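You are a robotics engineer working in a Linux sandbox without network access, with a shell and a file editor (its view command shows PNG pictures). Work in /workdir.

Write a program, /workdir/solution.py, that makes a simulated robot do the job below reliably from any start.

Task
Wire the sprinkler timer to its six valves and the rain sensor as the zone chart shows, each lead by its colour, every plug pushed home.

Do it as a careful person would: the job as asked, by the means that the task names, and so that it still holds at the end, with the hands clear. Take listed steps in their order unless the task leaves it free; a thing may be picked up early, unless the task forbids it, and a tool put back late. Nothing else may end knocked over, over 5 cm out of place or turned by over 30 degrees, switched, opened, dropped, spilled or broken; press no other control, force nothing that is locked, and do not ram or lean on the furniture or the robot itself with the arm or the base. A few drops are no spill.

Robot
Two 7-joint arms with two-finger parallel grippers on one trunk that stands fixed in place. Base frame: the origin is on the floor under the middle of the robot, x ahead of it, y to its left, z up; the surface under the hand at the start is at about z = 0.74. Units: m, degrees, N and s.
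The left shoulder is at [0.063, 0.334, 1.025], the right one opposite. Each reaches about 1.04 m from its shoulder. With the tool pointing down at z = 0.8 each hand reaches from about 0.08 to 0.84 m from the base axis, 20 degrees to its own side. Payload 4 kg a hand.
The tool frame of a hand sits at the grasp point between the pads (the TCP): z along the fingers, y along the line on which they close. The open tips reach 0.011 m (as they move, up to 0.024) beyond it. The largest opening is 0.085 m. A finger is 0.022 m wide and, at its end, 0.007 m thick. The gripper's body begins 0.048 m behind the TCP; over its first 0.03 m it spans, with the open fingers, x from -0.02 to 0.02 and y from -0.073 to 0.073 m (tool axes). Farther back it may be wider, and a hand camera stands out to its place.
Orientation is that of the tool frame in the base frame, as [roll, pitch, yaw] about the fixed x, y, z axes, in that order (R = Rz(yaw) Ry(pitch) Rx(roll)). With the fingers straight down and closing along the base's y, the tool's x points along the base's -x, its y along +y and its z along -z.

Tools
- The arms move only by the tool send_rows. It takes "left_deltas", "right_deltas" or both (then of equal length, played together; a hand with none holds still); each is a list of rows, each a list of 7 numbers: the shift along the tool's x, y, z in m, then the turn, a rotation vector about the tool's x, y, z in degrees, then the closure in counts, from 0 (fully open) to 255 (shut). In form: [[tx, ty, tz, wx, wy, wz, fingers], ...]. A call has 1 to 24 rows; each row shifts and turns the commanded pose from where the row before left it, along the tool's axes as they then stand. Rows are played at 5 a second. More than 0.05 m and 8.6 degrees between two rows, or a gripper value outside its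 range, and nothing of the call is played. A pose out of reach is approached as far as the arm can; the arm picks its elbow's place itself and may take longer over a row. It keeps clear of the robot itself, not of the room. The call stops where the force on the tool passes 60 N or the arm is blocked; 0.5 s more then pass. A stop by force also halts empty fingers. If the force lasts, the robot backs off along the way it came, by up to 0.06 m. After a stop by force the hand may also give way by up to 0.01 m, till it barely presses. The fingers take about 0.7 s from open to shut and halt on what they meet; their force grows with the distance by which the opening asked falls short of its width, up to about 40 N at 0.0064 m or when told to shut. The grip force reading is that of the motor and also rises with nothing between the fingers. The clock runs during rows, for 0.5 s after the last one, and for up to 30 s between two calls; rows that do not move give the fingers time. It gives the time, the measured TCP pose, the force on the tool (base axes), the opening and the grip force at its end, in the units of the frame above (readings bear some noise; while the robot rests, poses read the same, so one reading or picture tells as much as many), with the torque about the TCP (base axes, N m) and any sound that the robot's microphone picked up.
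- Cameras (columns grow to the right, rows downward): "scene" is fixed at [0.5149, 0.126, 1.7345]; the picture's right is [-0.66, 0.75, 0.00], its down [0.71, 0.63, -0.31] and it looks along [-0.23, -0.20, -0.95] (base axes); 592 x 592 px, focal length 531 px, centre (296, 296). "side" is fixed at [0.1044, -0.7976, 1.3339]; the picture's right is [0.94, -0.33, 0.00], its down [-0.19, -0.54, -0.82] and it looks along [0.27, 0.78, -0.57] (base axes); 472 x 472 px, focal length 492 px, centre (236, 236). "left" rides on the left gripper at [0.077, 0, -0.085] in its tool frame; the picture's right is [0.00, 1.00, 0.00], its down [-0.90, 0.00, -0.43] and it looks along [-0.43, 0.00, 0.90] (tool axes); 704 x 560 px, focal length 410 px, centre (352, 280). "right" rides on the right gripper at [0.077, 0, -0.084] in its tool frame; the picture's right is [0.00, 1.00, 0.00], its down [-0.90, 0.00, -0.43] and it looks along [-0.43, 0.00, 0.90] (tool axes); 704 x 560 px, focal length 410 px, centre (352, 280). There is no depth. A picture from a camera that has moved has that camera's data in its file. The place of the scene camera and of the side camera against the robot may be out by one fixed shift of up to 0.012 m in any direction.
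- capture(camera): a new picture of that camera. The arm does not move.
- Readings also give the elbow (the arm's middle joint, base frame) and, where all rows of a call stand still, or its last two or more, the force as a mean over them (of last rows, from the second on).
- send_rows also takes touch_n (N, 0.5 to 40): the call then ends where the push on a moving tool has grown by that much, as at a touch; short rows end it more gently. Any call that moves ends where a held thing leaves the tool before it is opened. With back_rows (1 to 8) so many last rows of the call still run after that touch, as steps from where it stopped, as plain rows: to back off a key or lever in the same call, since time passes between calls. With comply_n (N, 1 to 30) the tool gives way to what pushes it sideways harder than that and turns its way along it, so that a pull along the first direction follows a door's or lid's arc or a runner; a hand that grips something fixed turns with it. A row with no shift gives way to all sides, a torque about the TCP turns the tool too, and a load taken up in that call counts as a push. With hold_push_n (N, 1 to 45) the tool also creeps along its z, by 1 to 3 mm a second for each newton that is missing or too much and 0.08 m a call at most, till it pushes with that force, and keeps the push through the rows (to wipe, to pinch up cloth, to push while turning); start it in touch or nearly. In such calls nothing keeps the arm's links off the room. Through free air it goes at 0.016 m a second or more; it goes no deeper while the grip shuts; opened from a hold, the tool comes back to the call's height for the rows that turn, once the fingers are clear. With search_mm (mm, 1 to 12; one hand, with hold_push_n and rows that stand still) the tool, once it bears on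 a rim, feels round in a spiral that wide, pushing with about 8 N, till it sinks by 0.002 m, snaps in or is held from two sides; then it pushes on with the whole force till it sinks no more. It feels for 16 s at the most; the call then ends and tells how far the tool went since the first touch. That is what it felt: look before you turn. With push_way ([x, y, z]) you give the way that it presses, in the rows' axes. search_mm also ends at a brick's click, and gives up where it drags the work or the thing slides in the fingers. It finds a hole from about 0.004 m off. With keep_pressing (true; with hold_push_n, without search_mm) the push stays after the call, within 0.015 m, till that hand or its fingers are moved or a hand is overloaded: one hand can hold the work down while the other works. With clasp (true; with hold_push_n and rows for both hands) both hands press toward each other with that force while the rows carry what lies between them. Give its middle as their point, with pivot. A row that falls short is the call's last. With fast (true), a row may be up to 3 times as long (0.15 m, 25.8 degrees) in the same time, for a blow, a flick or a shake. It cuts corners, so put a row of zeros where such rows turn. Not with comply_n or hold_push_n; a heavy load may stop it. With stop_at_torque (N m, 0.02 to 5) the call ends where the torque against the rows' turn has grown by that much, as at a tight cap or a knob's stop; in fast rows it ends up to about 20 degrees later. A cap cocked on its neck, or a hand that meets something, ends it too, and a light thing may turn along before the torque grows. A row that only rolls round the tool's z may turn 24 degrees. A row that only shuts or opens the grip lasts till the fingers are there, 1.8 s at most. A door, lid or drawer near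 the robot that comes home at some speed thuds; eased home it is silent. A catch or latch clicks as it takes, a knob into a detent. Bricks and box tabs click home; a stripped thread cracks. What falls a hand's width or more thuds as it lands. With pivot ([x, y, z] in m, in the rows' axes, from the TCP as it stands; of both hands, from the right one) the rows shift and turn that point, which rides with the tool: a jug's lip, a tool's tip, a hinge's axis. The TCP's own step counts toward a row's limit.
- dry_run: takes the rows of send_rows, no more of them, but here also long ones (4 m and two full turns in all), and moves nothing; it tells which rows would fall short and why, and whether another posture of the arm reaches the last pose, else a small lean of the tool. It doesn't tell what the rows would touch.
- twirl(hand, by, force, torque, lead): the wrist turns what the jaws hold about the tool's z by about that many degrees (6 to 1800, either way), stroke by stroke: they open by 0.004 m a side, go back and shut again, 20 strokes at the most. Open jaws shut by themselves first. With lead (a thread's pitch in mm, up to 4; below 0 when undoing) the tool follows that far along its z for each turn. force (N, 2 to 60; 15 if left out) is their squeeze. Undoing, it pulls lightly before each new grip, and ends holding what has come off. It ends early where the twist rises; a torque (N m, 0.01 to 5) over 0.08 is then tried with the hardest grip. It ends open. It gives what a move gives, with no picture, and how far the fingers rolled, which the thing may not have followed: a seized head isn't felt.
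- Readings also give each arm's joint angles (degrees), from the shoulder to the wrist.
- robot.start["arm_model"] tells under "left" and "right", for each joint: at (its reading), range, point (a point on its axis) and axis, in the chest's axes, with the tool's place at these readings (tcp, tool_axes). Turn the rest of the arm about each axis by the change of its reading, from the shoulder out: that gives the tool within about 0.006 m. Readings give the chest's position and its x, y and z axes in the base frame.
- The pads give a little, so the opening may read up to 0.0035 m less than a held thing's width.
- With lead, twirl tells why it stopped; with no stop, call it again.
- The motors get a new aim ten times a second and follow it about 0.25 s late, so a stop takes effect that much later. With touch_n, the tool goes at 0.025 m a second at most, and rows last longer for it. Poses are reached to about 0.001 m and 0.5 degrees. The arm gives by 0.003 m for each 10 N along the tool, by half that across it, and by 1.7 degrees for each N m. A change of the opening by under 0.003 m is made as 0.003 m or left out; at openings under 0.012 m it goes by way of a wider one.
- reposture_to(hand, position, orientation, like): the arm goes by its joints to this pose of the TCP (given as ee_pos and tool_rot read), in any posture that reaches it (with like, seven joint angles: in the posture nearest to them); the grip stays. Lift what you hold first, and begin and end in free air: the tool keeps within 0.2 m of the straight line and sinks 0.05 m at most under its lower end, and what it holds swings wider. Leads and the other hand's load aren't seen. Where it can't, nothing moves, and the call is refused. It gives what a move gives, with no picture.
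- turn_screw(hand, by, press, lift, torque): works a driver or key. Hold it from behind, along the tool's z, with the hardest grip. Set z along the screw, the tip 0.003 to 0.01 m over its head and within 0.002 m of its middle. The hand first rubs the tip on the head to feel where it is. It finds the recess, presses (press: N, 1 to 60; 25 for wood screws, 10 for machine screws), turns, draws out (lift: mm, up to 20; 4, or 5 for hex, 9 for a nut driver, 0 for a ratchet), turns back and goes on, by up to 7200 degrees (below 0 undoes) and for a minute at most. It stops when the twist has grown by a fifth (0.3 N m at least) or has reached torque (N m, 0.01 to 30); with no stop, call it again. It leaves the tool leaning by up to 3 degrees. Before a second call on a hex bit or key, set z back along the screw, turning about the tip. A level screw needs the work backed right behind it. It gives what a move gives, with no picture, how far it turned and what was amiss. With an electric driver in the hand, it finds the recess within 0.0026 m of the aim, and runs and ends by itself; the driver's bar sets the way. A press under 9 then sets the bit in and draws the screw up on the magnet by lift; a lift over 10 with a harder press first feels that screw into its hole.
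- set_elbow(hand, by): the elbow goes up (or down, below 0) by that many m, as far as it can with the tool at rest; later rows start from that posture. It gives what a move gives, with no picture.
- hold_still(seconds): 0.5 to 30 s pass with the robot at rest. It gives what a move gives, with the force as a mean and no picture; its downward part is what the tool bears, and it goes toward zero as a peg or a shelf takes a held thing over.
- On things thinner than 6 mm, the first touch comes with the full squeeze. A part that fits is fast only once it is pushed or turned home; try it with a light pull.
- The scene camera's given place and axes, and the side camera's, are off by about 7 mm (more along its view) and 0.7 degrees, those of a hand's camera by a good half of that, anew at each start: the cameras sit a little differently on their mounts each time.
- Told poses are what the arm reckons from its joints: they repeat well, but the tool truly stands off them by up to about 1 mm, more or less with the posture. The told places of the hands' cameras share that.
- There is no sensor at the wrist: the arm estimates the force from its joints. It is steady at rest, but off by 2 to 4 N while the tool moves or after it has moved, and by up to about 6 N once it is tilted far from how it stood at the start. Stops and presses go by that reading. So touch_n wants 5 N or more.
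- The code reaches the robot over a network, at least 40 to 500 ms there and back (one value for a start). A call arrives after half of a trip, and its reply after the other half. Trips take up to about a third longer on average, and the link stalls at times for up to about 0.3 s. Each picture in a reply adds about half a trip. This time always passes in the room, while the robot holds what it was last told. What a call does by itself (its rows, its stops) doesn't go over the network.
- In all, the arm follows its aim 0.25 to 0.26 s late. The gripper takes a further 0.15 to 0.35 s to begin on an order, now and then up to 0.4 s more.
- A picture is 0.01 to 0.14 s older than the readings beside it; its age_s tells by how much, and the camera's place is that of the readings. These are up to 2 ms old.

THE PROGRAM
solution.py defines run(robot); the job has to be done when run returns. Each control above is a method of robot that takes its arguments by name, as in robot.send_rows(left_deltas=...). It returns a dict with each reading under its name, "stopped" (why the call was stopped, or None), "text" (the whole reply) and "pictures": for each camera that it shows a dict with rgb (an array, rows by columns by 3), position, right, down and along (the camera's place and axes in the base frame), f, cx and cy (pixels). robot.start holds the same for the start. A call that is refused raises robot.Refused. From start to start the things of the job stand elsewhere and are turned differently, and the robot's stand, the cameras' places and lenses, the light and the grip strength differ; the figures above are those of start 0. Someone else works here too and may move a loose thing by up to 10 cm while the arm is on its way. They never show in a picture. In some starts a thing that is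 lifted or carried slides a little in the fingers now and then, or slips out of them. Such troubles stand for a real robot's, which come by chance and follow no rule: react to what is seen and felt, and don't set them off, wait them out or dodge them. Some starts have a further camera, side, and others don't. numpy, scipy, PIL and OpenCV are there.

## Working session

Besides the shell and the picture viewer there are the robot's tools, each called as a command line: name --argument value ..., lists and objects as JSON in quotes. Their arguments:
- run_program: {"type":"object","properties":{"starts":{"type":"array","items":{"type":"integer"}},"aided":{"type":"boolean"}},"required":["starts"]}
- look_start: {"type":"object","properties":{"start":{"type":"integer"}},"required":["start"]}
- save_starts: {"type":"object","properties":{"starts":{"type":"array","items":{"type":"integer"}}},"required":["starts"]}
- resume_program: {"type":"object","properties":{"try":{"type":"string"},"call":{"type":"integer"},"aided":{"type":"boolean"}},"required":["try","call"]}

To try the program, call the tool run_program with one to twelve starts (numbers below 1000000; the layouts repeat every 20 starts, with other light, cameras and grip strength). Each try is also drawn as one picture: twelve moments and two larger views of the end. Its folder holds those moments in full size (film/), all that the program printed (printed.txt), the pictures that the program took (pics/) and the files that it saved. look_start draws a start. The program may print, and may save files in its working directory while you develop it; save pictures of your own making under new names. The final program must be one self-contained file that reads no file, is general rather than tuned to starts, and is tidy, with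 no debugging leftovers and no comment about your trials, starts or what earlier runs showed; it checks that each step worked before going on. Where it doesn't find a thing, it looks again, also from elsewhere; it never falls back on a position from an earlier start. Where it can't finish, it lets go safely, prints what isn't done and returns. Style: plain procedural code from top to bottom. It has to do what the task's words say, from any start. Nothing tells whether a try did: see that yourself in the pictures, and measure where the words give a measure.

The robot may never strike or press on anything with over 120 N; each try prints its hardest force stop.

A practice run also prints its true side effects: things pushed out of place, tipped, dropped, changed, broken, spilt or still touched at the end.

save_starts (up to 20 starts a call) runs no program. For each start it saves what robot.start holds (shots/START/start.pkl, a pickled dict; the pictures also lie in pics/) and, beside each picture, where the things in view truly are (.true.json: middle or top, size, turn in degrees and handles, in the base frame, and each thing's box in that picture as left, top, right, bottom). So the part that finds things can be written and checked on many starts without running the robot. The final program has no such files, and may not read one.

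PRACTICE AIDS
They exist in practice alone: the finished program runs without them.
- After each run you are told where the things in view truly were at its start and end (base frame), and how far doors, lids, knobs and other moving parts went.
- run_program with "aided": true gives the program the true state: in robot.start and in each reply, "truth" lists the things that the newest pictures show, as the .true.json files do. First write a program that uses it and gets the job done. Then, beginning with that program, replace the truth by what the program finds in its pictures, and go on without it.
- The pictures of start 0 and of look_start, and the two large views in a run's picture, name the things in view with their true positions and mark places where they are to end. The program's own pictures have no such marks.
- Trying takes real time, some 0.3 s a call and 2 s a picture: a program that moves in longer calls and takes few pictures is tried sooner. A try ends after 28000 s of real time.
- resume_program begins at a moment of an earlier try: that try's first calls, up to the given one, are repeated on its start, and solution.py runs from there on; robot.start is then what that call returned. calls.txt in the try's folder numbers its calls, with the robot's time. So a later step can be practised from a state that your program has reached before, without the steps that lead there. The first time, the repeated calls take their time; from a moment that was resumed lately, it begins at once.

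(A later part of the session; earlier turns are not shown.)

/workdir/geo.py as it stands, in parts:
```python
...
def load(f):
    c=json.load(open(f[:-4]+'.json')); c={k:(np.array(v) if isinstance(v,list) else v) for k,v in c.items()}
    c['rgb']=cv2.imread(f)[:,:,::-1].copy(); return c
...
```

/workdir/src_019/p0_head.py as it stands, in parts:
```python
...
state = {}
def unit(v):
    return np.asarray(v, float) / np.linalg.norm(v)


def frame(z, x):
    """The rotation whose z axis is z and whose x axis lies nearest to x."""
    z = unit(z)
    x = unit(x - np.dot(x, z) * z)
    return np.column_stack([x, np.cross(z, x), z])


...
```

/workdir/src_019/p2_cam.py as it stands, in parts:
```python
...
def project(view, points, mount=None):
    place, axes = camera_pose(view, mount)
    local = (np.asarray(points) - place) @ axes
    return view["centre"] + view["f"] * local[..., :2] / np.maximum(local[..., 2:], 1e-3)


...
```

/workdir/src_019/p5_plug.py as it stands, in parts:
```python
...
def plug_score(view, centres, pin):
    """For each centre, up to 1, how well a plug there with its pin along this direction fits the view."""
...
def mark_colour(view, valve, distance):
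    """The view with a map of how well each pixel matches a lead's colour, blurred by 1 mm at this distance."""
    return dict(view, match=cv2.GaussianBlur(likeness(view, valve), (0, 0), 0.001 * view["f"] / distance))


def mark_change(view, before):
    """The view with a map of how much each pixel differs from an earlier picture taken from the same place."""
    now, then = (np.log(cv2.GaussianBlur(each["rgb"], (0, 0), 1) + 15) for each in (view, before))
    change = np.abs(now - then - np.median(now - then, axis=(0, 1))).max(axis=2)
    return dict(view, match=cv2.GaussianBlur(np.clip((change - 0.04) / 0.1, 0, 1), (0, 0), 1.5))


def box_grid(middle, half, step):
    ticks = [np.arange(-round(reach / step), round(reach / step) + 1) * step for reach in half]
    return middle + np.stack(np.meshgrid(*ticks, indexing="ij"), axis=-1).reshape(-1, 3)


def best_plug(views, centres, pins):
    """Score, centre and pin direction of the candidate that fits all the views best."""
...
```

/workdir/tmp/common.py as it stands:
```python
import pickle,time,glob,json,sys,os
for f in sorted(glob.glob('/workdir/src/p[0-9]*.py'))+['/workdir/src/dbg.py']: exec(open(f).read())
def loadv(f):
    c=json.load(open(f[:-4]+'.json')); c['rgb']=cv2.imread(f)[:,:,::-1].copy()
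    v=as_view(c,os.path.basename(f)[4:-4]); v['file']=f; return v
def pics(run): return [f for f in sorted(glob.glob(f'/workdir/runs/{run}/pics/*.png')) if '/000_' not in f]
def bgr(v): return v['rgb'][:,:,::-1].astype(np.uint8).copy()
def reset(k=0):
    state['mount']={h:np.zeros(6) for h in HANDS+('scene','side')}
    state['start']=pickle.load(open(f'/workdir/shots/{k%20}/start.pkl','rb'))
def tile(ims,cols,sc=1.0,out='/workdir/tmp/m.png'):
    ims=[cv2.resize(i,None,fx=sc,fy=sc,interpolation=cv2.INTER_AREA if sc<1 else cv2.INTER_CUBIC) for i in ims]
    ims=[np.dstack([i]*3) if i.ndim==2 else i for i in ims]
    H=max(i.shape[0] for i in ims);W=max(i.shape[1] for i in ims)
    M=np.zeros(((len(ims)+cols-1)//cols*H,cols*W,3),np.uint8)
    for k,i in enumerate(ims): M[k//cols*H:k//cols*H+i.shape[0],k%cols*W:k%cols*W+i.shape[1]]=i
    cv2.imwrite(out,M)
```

View /workdir/tmp/m.png

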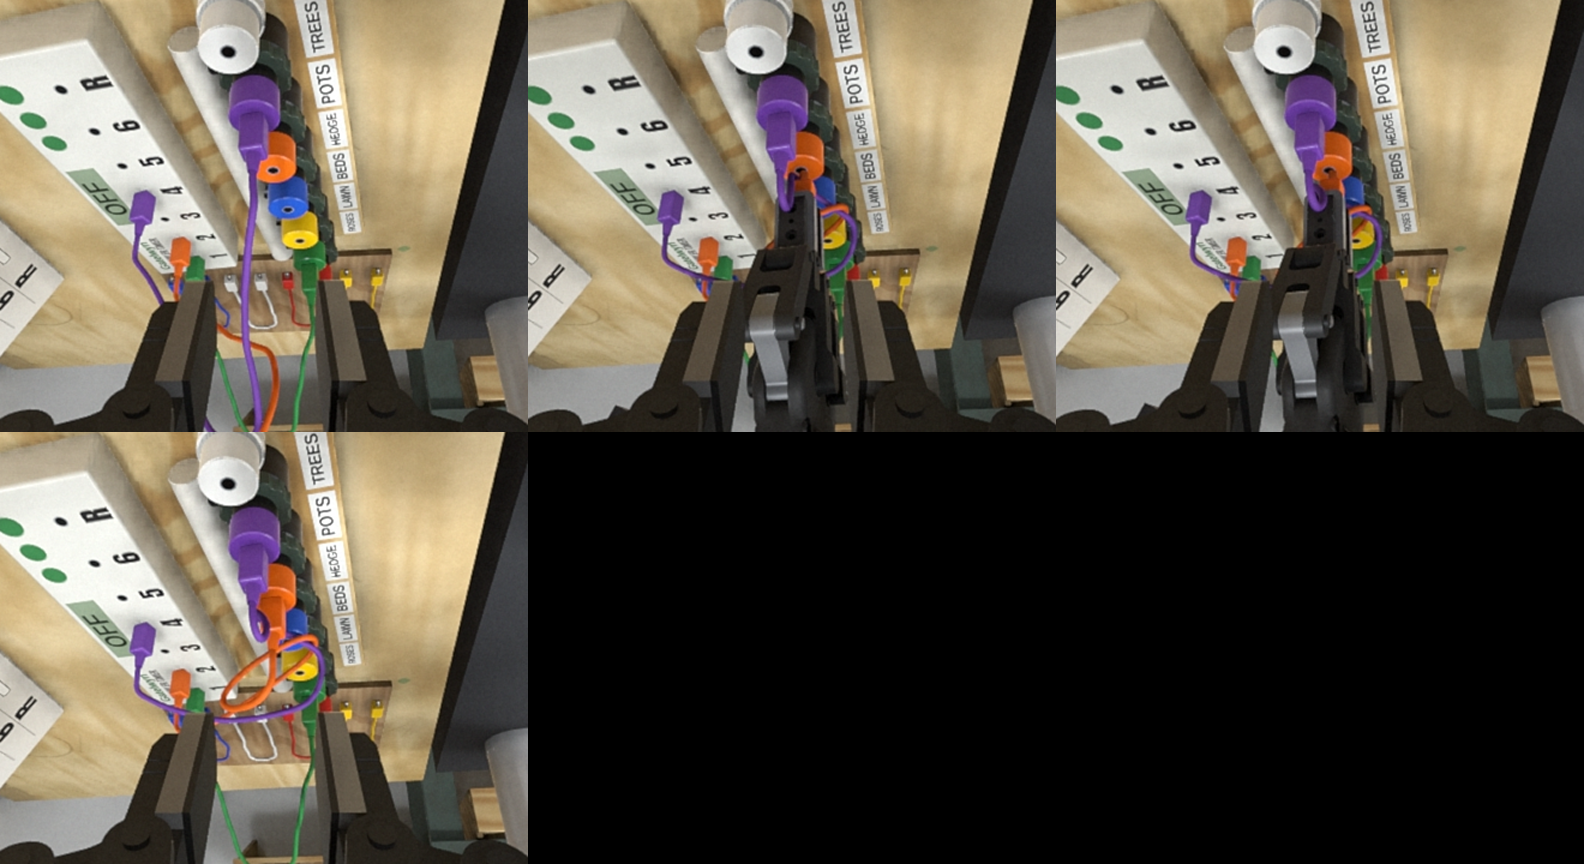

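```bash
cd /workdir; cat tmp/d5.py; echo ------; cat tmp/d6.py; echo ------; cat tmp/d7.py; python tmp/f2.py 017_start101 017_start102 017_start103 017_start104 | cut -c1-230
```

```text
exec(open('/workdir/tmp/common.py').read())
import re
def caps(run):
    """captures in order with lead, step and the following line"""
    out=[];lead=step=None
    L=open(f'/workdir/runs/{run}/printed.txt').read().split('\n')
    fs=pics(run); k=0
    for i,l in enumerate(L):
        if l.startswith('==== LEAD'): lead=l.split()[2]
        if l.startswith('-- '): step=l.split()[1]
        if re.match(r'  #\d+ capture',l):
            out.append((lead,step,int(l.split()[0][1:]),fs[k] if k<len(fs) else None)); k+=1
    return out
if __name__=='__main__':
    ims=[]
    for run,lead in (('017_start103','white'),('017_start101','orange'),('017_start102','orange'),('017_start101','yellow')):
        c=[x for x in caps(run) if x[0]==lead and x[1]=='plug_valve']; print(c[:2])
        a=cv2.imread(c[0][3]); b=cv2.imread(c[1][3])
        ims+=[cv2.resize(a[100:400,150:550],None,fx=2,fy=2),cv2.resize(b[160:460,150:550],None,fx=2,fy=2)]
    tile(ims,4,0.6)
------
exec(open('/workdir/tmp/d5.py').read().split("if __name__")[0])
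COL=['red','green','yellow','blue','orange','purple','white']
data=[]
for run in sys.argv[1:]:
    s=int(run.split('start')[1]); C=caps(run)
    L=open(f'/workdir/runs/{run}/printed.txt').read().split('\n')
    for lead in COL:
        c=[x for x in C if x[0]==lead and x[1]=='catch'][:2]
        i=next(k for k,l in enumerate(L) if l.startswith(f'  #{c[1][2]} capture'))
        tr=[np.array(y.split(','),float) for y in re.findall(r'\(\[(.*?)\]',L[i+1].split('INHAND')[0])]
        tr=[t for t in tr if t[2]<0.95]
        l=next(x for x in L[i:] if x.startswith('DANGLE'))
        f,d=[np.array(y.split(),float) for y in re.findall(r'\[(.*?)\]',l)]
        after=loadv(c[1][3]); across=unit(after['axes'][:,2]*[1,1,0]); ahead=np.cross(Z,across)*SIDE[after['hand']]
        data.append(dict(s=s,lead=lead,valve=COL.index(lead),before=c[0][3],after=c[1][3],truth=tr[0] if tr else None,guess=f-frame(Z,ahead)@d/1000,ahead=ahead,across=across))
pickle.dump(data,open('/workdir/tmp/dangle.pkl','wb'))
------
exec(open('/workdir/tmp/common.py').read())
data=pickle.load(open('/workdir/tmp/dangle.pkl','rb')); ims=[]
for d in sorted(data,key=lambda d:d['lead']):
    state.update(pickle.load(open(f"/workdir/tmp/st_{d['s']}.pkl",'rb')))
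    b,a=loadv(d['before']),loadv(d['after']); ahead=d['ahead']; guess=d['guess']+0.0025*d['across']
    centres = guess + box_grid(0, (0.05, 0, 0.03), 0.001) @ frame(Z, ahead).T
    pins = [unit(lean * ahead - Z) for lean in (-0.15, -0.07, 0, 0.07, 0.15)]
    out=[]
    ms=(mark_change(a,b),mark_colour(a,d['valve'],0.2))
    for m in ms:
        sc,c,p=best_plug([m],centres,pins)
        if c is None: out.append('none'); continue
        near=centres[np.linalg.norm(centres-c,axis=1)<0.005]; w=np.maximum(plug_score(m,near,p)-sc+0.1,0); cm=w@near/w.sum()
        ref=d['truth'] if d['truth'] is not None else guess
        out.append(f"{sc:.2f} dz {(c-ref)[2]*1000:5.1f} mean {(cm-ref)[2]*1000:5.1f}")
    print(d['lead'],d['s'],d['truth'] is not None,out)
    if d['lead'] in('purple','green','white'):
        u,v=project(a,guess).astype(int); sl=np.s_[max(v-70,0):v+100,u-60:u+60]
        ims.append(np.hstack([bgr(a)[sl]]+[np.dstack([m['match'][sl]*255]*3).astype(np.uint8) for m in ms]))
tile(ims,4,1.3)
== 017_start101
purple  0.9325 truth-found [] tcp z err 0.3  [] 2nd [('[-2.6, 0.6, -0.3]', '0.0132')] [' []']
green   0.9296 truth-found [[3.0, 3.0, -1.0], [3.0, 4.0, -1.0]] tcp z err 0.0  [('l', [-1, -0, 21]), ('r', [-14, -0, 9])] 2nd [('[-2.3, 2.5, 0.1]', '0.0132')] [" [('l', [0, 0, 22])]"]
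orange  0.886 truth-found [[-7.0, -5.0, -2.0], [-3.0, -3.0, -2.0]] tcp z err -0.1  [('r', [-13, 1, 1]), ('l', [-1, 0, 22])] 2nd [('[-1.9, -3.4, 3.3]', '0.0132')] [" [('l', [-1, 0, 25])]"]
blue    0.9973 truth-found [] tcp z err 0.4  [] 2nd [('[-0.3, -0.7, -0.1]', '0.0132')] [' []']
white   0.9866 truth-found [[-0.0, -2.0, 3.0], [-0.0, -2.0, 3.0]] tcp z err -0.4  [('r', [-2, 0, 18]), ('l', [-18, -0, 7])] 2nd [('[0.0, -7.1, 0.1]', '0.0132')] [" [('r', [-3, -0, 22])]"]
red     0.991 truth-found [[-0.0, -2.0, 1.0], [1.0, -3.0, 1.0]] tcp z err 0.1  [('r', [-3, 1, 21]), ('l', [-16, 1, 8])] 2nd [('[0.2, -5.4, 1.7]', '0.0132')] [" [('r', [-2, -0, 23])]"]
yellow  0.9963 truth-found [[-2.0, -3.0, 2.0], [1.0, -3.0, 2.0]] tcp z err 0.4  [('r', [-2, 0, 20]), ('l', [-17, -0, 8])] 2nd [('[0.8, -0.8, 0.5]', '0.0132')] [" [('r', [-1, 0, 20])]"]
== 017_start102
purple  0.8853 truth-found [] tcp z err 0.1  [] 2nd [('[-1.1, 6.0, 0.3]', '0.0133')] [' []']
green   0.8888 truth-found [[3.0, 1.0, -1.0], [3.0, 2.0, 0.0]] tcp z err -0.4  [('l', [-1, -1, 20]), ('r', [-15, -0, 8])] 2nd [('[-0.5, 6.7, -2.2]', '0.014')] [" [('l', [-1, 1, 24])]"]
orange  0.9241 truth-found [[-5.0, -7.0, 0.0], [-4.0, -5.0, 0.0]] tcp z err 0.3  [('r', [-15, 0, -1]), ('l', [0, -1, 22])] 2nd [('[2.3, -3.3, 2.4]', '0.0133')] [" [('l', [0, 0, 22])]"]
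blue    0.9385 truth-found [] tcp z err 0.4  [] 2nd [('[0.5, -2.9, 5.5]', '0.0133')] [' []']
white   0.9894 truth-found [[1.0, -2.0, 1.0], [-0.0, -1.0, 1.0]] tcp z err 0.3  [('r', [-0, 0, 19]), ('l', [-16, 0, 7])] 2nd [('[0.1, -3.5, 4.4]', '0.0133')] [" [('r', [1, -0, 20])]"]
red     0.9935 truth-found [[-0.0, -2.0, 1.0], [-1.0, -2.0, 1.0]] tcp z err 0.4  [('r', [0, -0, 19]), ('l', [-16, -0, 7])] 2nd [('[0.3, -3.0, 5.3]', '0.0133')] [" [('r', [-0, -1, 20])]"]
yellow  0.9693 truth-found [[0.0, -1.0, 0.0], [0.0, -1.0, 0.0]] tcp z err 0.0  [('r', [-0, 0, 20]), ('l', [-15, 1, 6])] 2nd [('[1.6, -0.5, 3.9]', '0.0133')] [" [('r', [-0, -1, 21])]"]
== 017_start103
purple  0.8285 truth-found [] tcp z err -0.2  [] 2nd [('[-2.2, 14.3, 0.5]', '0.0147')] [' []']
green   0.9518 truth-found [[3.0, 1.0, 0.0], [2.0, 1.0, 0.0]] tcp z err -0.2  [('l', [-2, -0, 20]), ('r', [-15, 0, 7])] 2nd [('[-1.4, 3.9, 0.0]', '0.0131')] [" [('l', [1, -0, 21])]"]
orange  0.9292 truth-found [[5.0, 1.0, -1.0], [-2.0, -3.0, -1.0]] tcp z err 0.3  [('r', [-14, 0, 2]), ('l', [-1, -0, 20])] 2nd [('[1.3, 3.2, 3.0]', '0.0131')] [" [('l', [-1, -0, 22])]"]
blue    0.998 truth-found [] tcp z err 0.0  [] 2nd [('[-1.9, -3.8, 2.4]', '0.0131')] [' []']
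white   0.9751 truth-found [[-1.0, -2.0, 2.0], [-0.0, -2.0, 2.0]] tcp z err -0.1  [('r', [-0, 1, 20]), ('l', [-17, -0, 7])] 2nd [('[-0.2, -2.0, 1.8]', '0.0131')] [" [('r', [-0, 0, 19])]"]
red     0.9972 truth-found [[-0.0, -3.0, 2.0], [-0.0, -4.0, 2.0]] tcp z err -0.1  [('r', [0, 1, 20]), ('l', [-17, 0, 8])] 2nd [('[-2.4, -9.6, 4.1]', '0.0131')] [" [('r', [-0, 0, 22])]"]
yellow  0.9989 truth-found [[-1.0, -5.0, 3.0], [-1.0, -3.0, 3.0]] tcp z err 0.1  [('r', [-1, 0, 21]), ('l', [-18, -0, 7])] 2nd [('[0.8, -5.6, 2.4]', '0.0131')] [" [('r', [-0, 0, 18])]"]
== 017_start104
purple  0.9972 truth-found [] tcp z err 0.1  [] 2nd [('[0.5, 3.7, 0.8]', '0.0133')] [' []']
green   0.9982 truth-found [[2.0, 1.0, 0.0], [2.0, 1.0, 0.0]] tcp z err 0.6  [('l', [-1, -0, 21]), ('r', [-14, -1, 6])] 2nd [('[-1.5, 0.8, -1.4]', '0.0133')] [" [('l', [-2, 1, 22])]"]
orange  0.9352 truth-found [[3.0, 12.0, 0.0], [2.0, 5.0, -1.0]] tcp z err 0.3  [('r', [-14, -1, 10]), ('l', [-1, -0, 20])] 2nd [('[0.8, 3.3, -0.3]', '0.0135')] [" [('l', [-1, 0, 21])]"]
blue    0.9971 truth-found [] tcp z err 0.3  [] 2nd [('[-0.7, -0.7, 0.3]', '0.0133')] [' []']
white   0.9432 truth-found [[1.0, -2.0, 3.0], [1.0, -2.0, 3.0]] tcp z err 0.4  [('r', [-1, -0, 20]), ('l', [-18, 1, 8])] 2nd [('[-2.1, -0.3, 0.5]', '0.0133')] [" [('r', [2, -0, 18])]"]
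red     0.9756 truth-found [[1.0, -2.0, 1.0], [2.0, -2.0, 1.0]] tcp z err 0.0  [('r', [-0, -0, 23]), ('l', [-16, 1, 7])] 2nd [('[-0.9, -2.1, 1.5]', '0.0133')] [" [('r', [1, -0, 21])]"]
yellow  0.8479 truth-found [[1.0, -1.0, 3.0], [2.0, -1.0, 3.0]] tcp z err -0.1  [('l', [-18, 1, 7]), ('r', [1, -0, 21])] 2nd [('[-0.6, 0.5, 1.3]', '0.0133')] [" [('r', [1, -1, 18])]"]
```

```bash
cd /workdir; cat > tmp/d8.py <<'E'
exec(open('/workdir/tmp/common.py').read())
data=pickle.load(open('/workdir/tmp/dangle.pkl','rb')); ims=[]
def mark_tint(view, before):
    now, then = (np.log(cv2.GaussianBlur(each["rgb"], (0, 0), 1) + 15) for each in (view, before))
    d = now - then - np.median(now - then, axis=(0, 1))
    change = np.ptp(d,axis=2)
    return dict(view, match=cv2.GaussianBlur(np.clip((change - 0.08) / 0.15, 0, 1), (0, 0), 1.5))
for d in sorted(data,key=lambda d:d['lead']):
    state.update(pickle.load(open(f"/workdir/tmp/st_{d['s']}.pkl",'rb')))
    b,a=loadv(d['before']),loadv(d['after']); ahead=d['ahead']; guess=d['guess']+0.0025*d['across']
    centres = guess + box_grid(0, (0.05, 0, 0.03), 0.001) @ frame(Z, ahead).T
    pins = [unit(lean * ahead - Z) for lean in (-0.15, -0.07, 0, 0.07, 0.15)]
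    out=[]
    ms=(mark_change(a,b),mark_tint(a,b),mark_colour(a,d['valve'],0.2))
    for m in ms:
        sc,c,p=best_plug([m],centres,pins)
        if c is None: out.append('none'); continue
        near=centres[np.linalg.norm(centres-c,axis=1)<0.005]; w=np.maximum(plug_score(m,near,p)-sc+0.1,0); cm=w@near/w.sum()
        ref=d['truth'] if d['truth'] is not None else guess
        out.append(f"{sc:.2f} {(c-ref)[2]*1000:5.1f} {(cm-ref)[2]*1000:5.1f}")
    print(f"{d['lead']:7}",d['s'],int(d['truth'] is not None),out)
    if d['lead'] in('purple','yellow','white'):
        u,v=project(a,guess).astype(int); sl=np.s_[max(v-70,0):v+70,u-40:u+40]
        ims.append(np.hstack([bgr(a)[sl]]+[np.dstack([m['match'][sl]*255]*3).astype(np.uint8) for m in ms]))
tile(ims,4,1.4)
E
python tmp/d8.py
```

```text
blue    101 0 ['1.00   2.0   2.7', '1.00   2.0   2.8', '0.97   2.0   2.7']
blue    102 0 ['0.94   1.0   1.1', '0.98   1.0   1.6', '0.83   1.0   1.6']
blue    103 0 ['1.00   3.0   3.4', '0.99   3.0   3.8', '0.81   4.0   4.3']
blue    104 0 ['1.00   1.0   1.8', '0.99   1.0   2.1', '0.96   1.0   1.8']
green   101 1 ['0.93   2.0   1.7', '1.00   1.0   1.5', '0.98   1.0   1.6']
green   102 1 ['0.89   1.0   1.6', '0.97   2.0   1.2', '0.95   1.0   1.4']
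green   103 1 ['0.76   0.0   0.6', '0.99   0.0  -0.0', '0.95   0.0   0.2']
green   104 1 ['1.00   0.0   1.1', '1.00   1.0   1.4', '0.97   1.0   1.6']
orange  101 1 ['0.88   2.0   1.7', '0.88   2.0   1.6', '0.97   2.0   2.0']
orange  102 1 ['0.92   0.0   0.6', '0.90   2.0   0.7', '0.99   0.0   0.6']
orange  103 1 ['0.80  -2.0  -1.7', '0.83  -1.0  -1.3', '0.93   0.0   1.0']
orange  104 1 ['0.93   0.0   0.9', '0.91   1.0   1.0', '0.98   1.0   1.5']
purple  101 0 ['0.93  -4.0  -5.0', '1.00  -5.0  -4.1', '0.98  -5.0  -4.0']
purple  102 0 ['0.88  -5.0  -3.8', '0.99  -4.0  -3.0', '0.90  -4.0  -4.2']
purple  103 0 ['0.83   0.0  -1.2', '1.00  -4.0  -3.4', '0.47  18.0  17.6']
purple  104 0 ['1.00  -3.0  -2.6', '1.00  -3.0  -2.3', '0.98  -3.0  -2.3']
red     101 1 ['0.99  -1.0  -0.7', '1.00  -1.0  -0.7', '0.95  -2.0  -0.8']
red     102 1 ['0.99  -1.0  -0.4', '0.99  -1.0  -0.3', '0.94  -1.0  -0.2']
red     103 1 ['1.00  -2.0  -2.0', '1.00  -2.0  -2.1', '0.96  -2.0  -1.7']
red     104 1 ['0.97   0.0  -1.3', '1.00  -2.0  -1.1', '0.97  -2.0  -1.3']
white   101 1 ['0.99  -3.0  -2.3', '0.66  -3.0  -3.0', '0.63 -24.0 -24.1']
white   102 1 ['0.99  -1.0  -0.7', '0.74  -1.0  -1.9', '0.52 -28.0 -27.4']
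white   103 1 ['0.98  -2.0  -2.2', '0.95  -3.0  -3.4', '0.63 -23.0 -23.3']
white   104 1 ['0.94  -2.0  -1.4', '0.57  -7.0  -7.0', '0.63 -25.0 -25.4']
yellow  101 1 ['1.00  -2.0  -1.1', '1.00  -2.0  -1.2', '0.92  -1.0  -0.7']
yellow  102 1 ['0.97   0.0   0.6', '1.00   0.0   0.4', '0.90   0.0   0.6']
yellow  103 1 ['1.00  -3.0  -2.2', '1.00  -3.0  -2.2', '0.18  16.0  16.2']
yellow  104 1 ['0.84  -2.0  -1.4', '0.89  -2.0  -1.6', '0.94  -1.0  -1.0']
```

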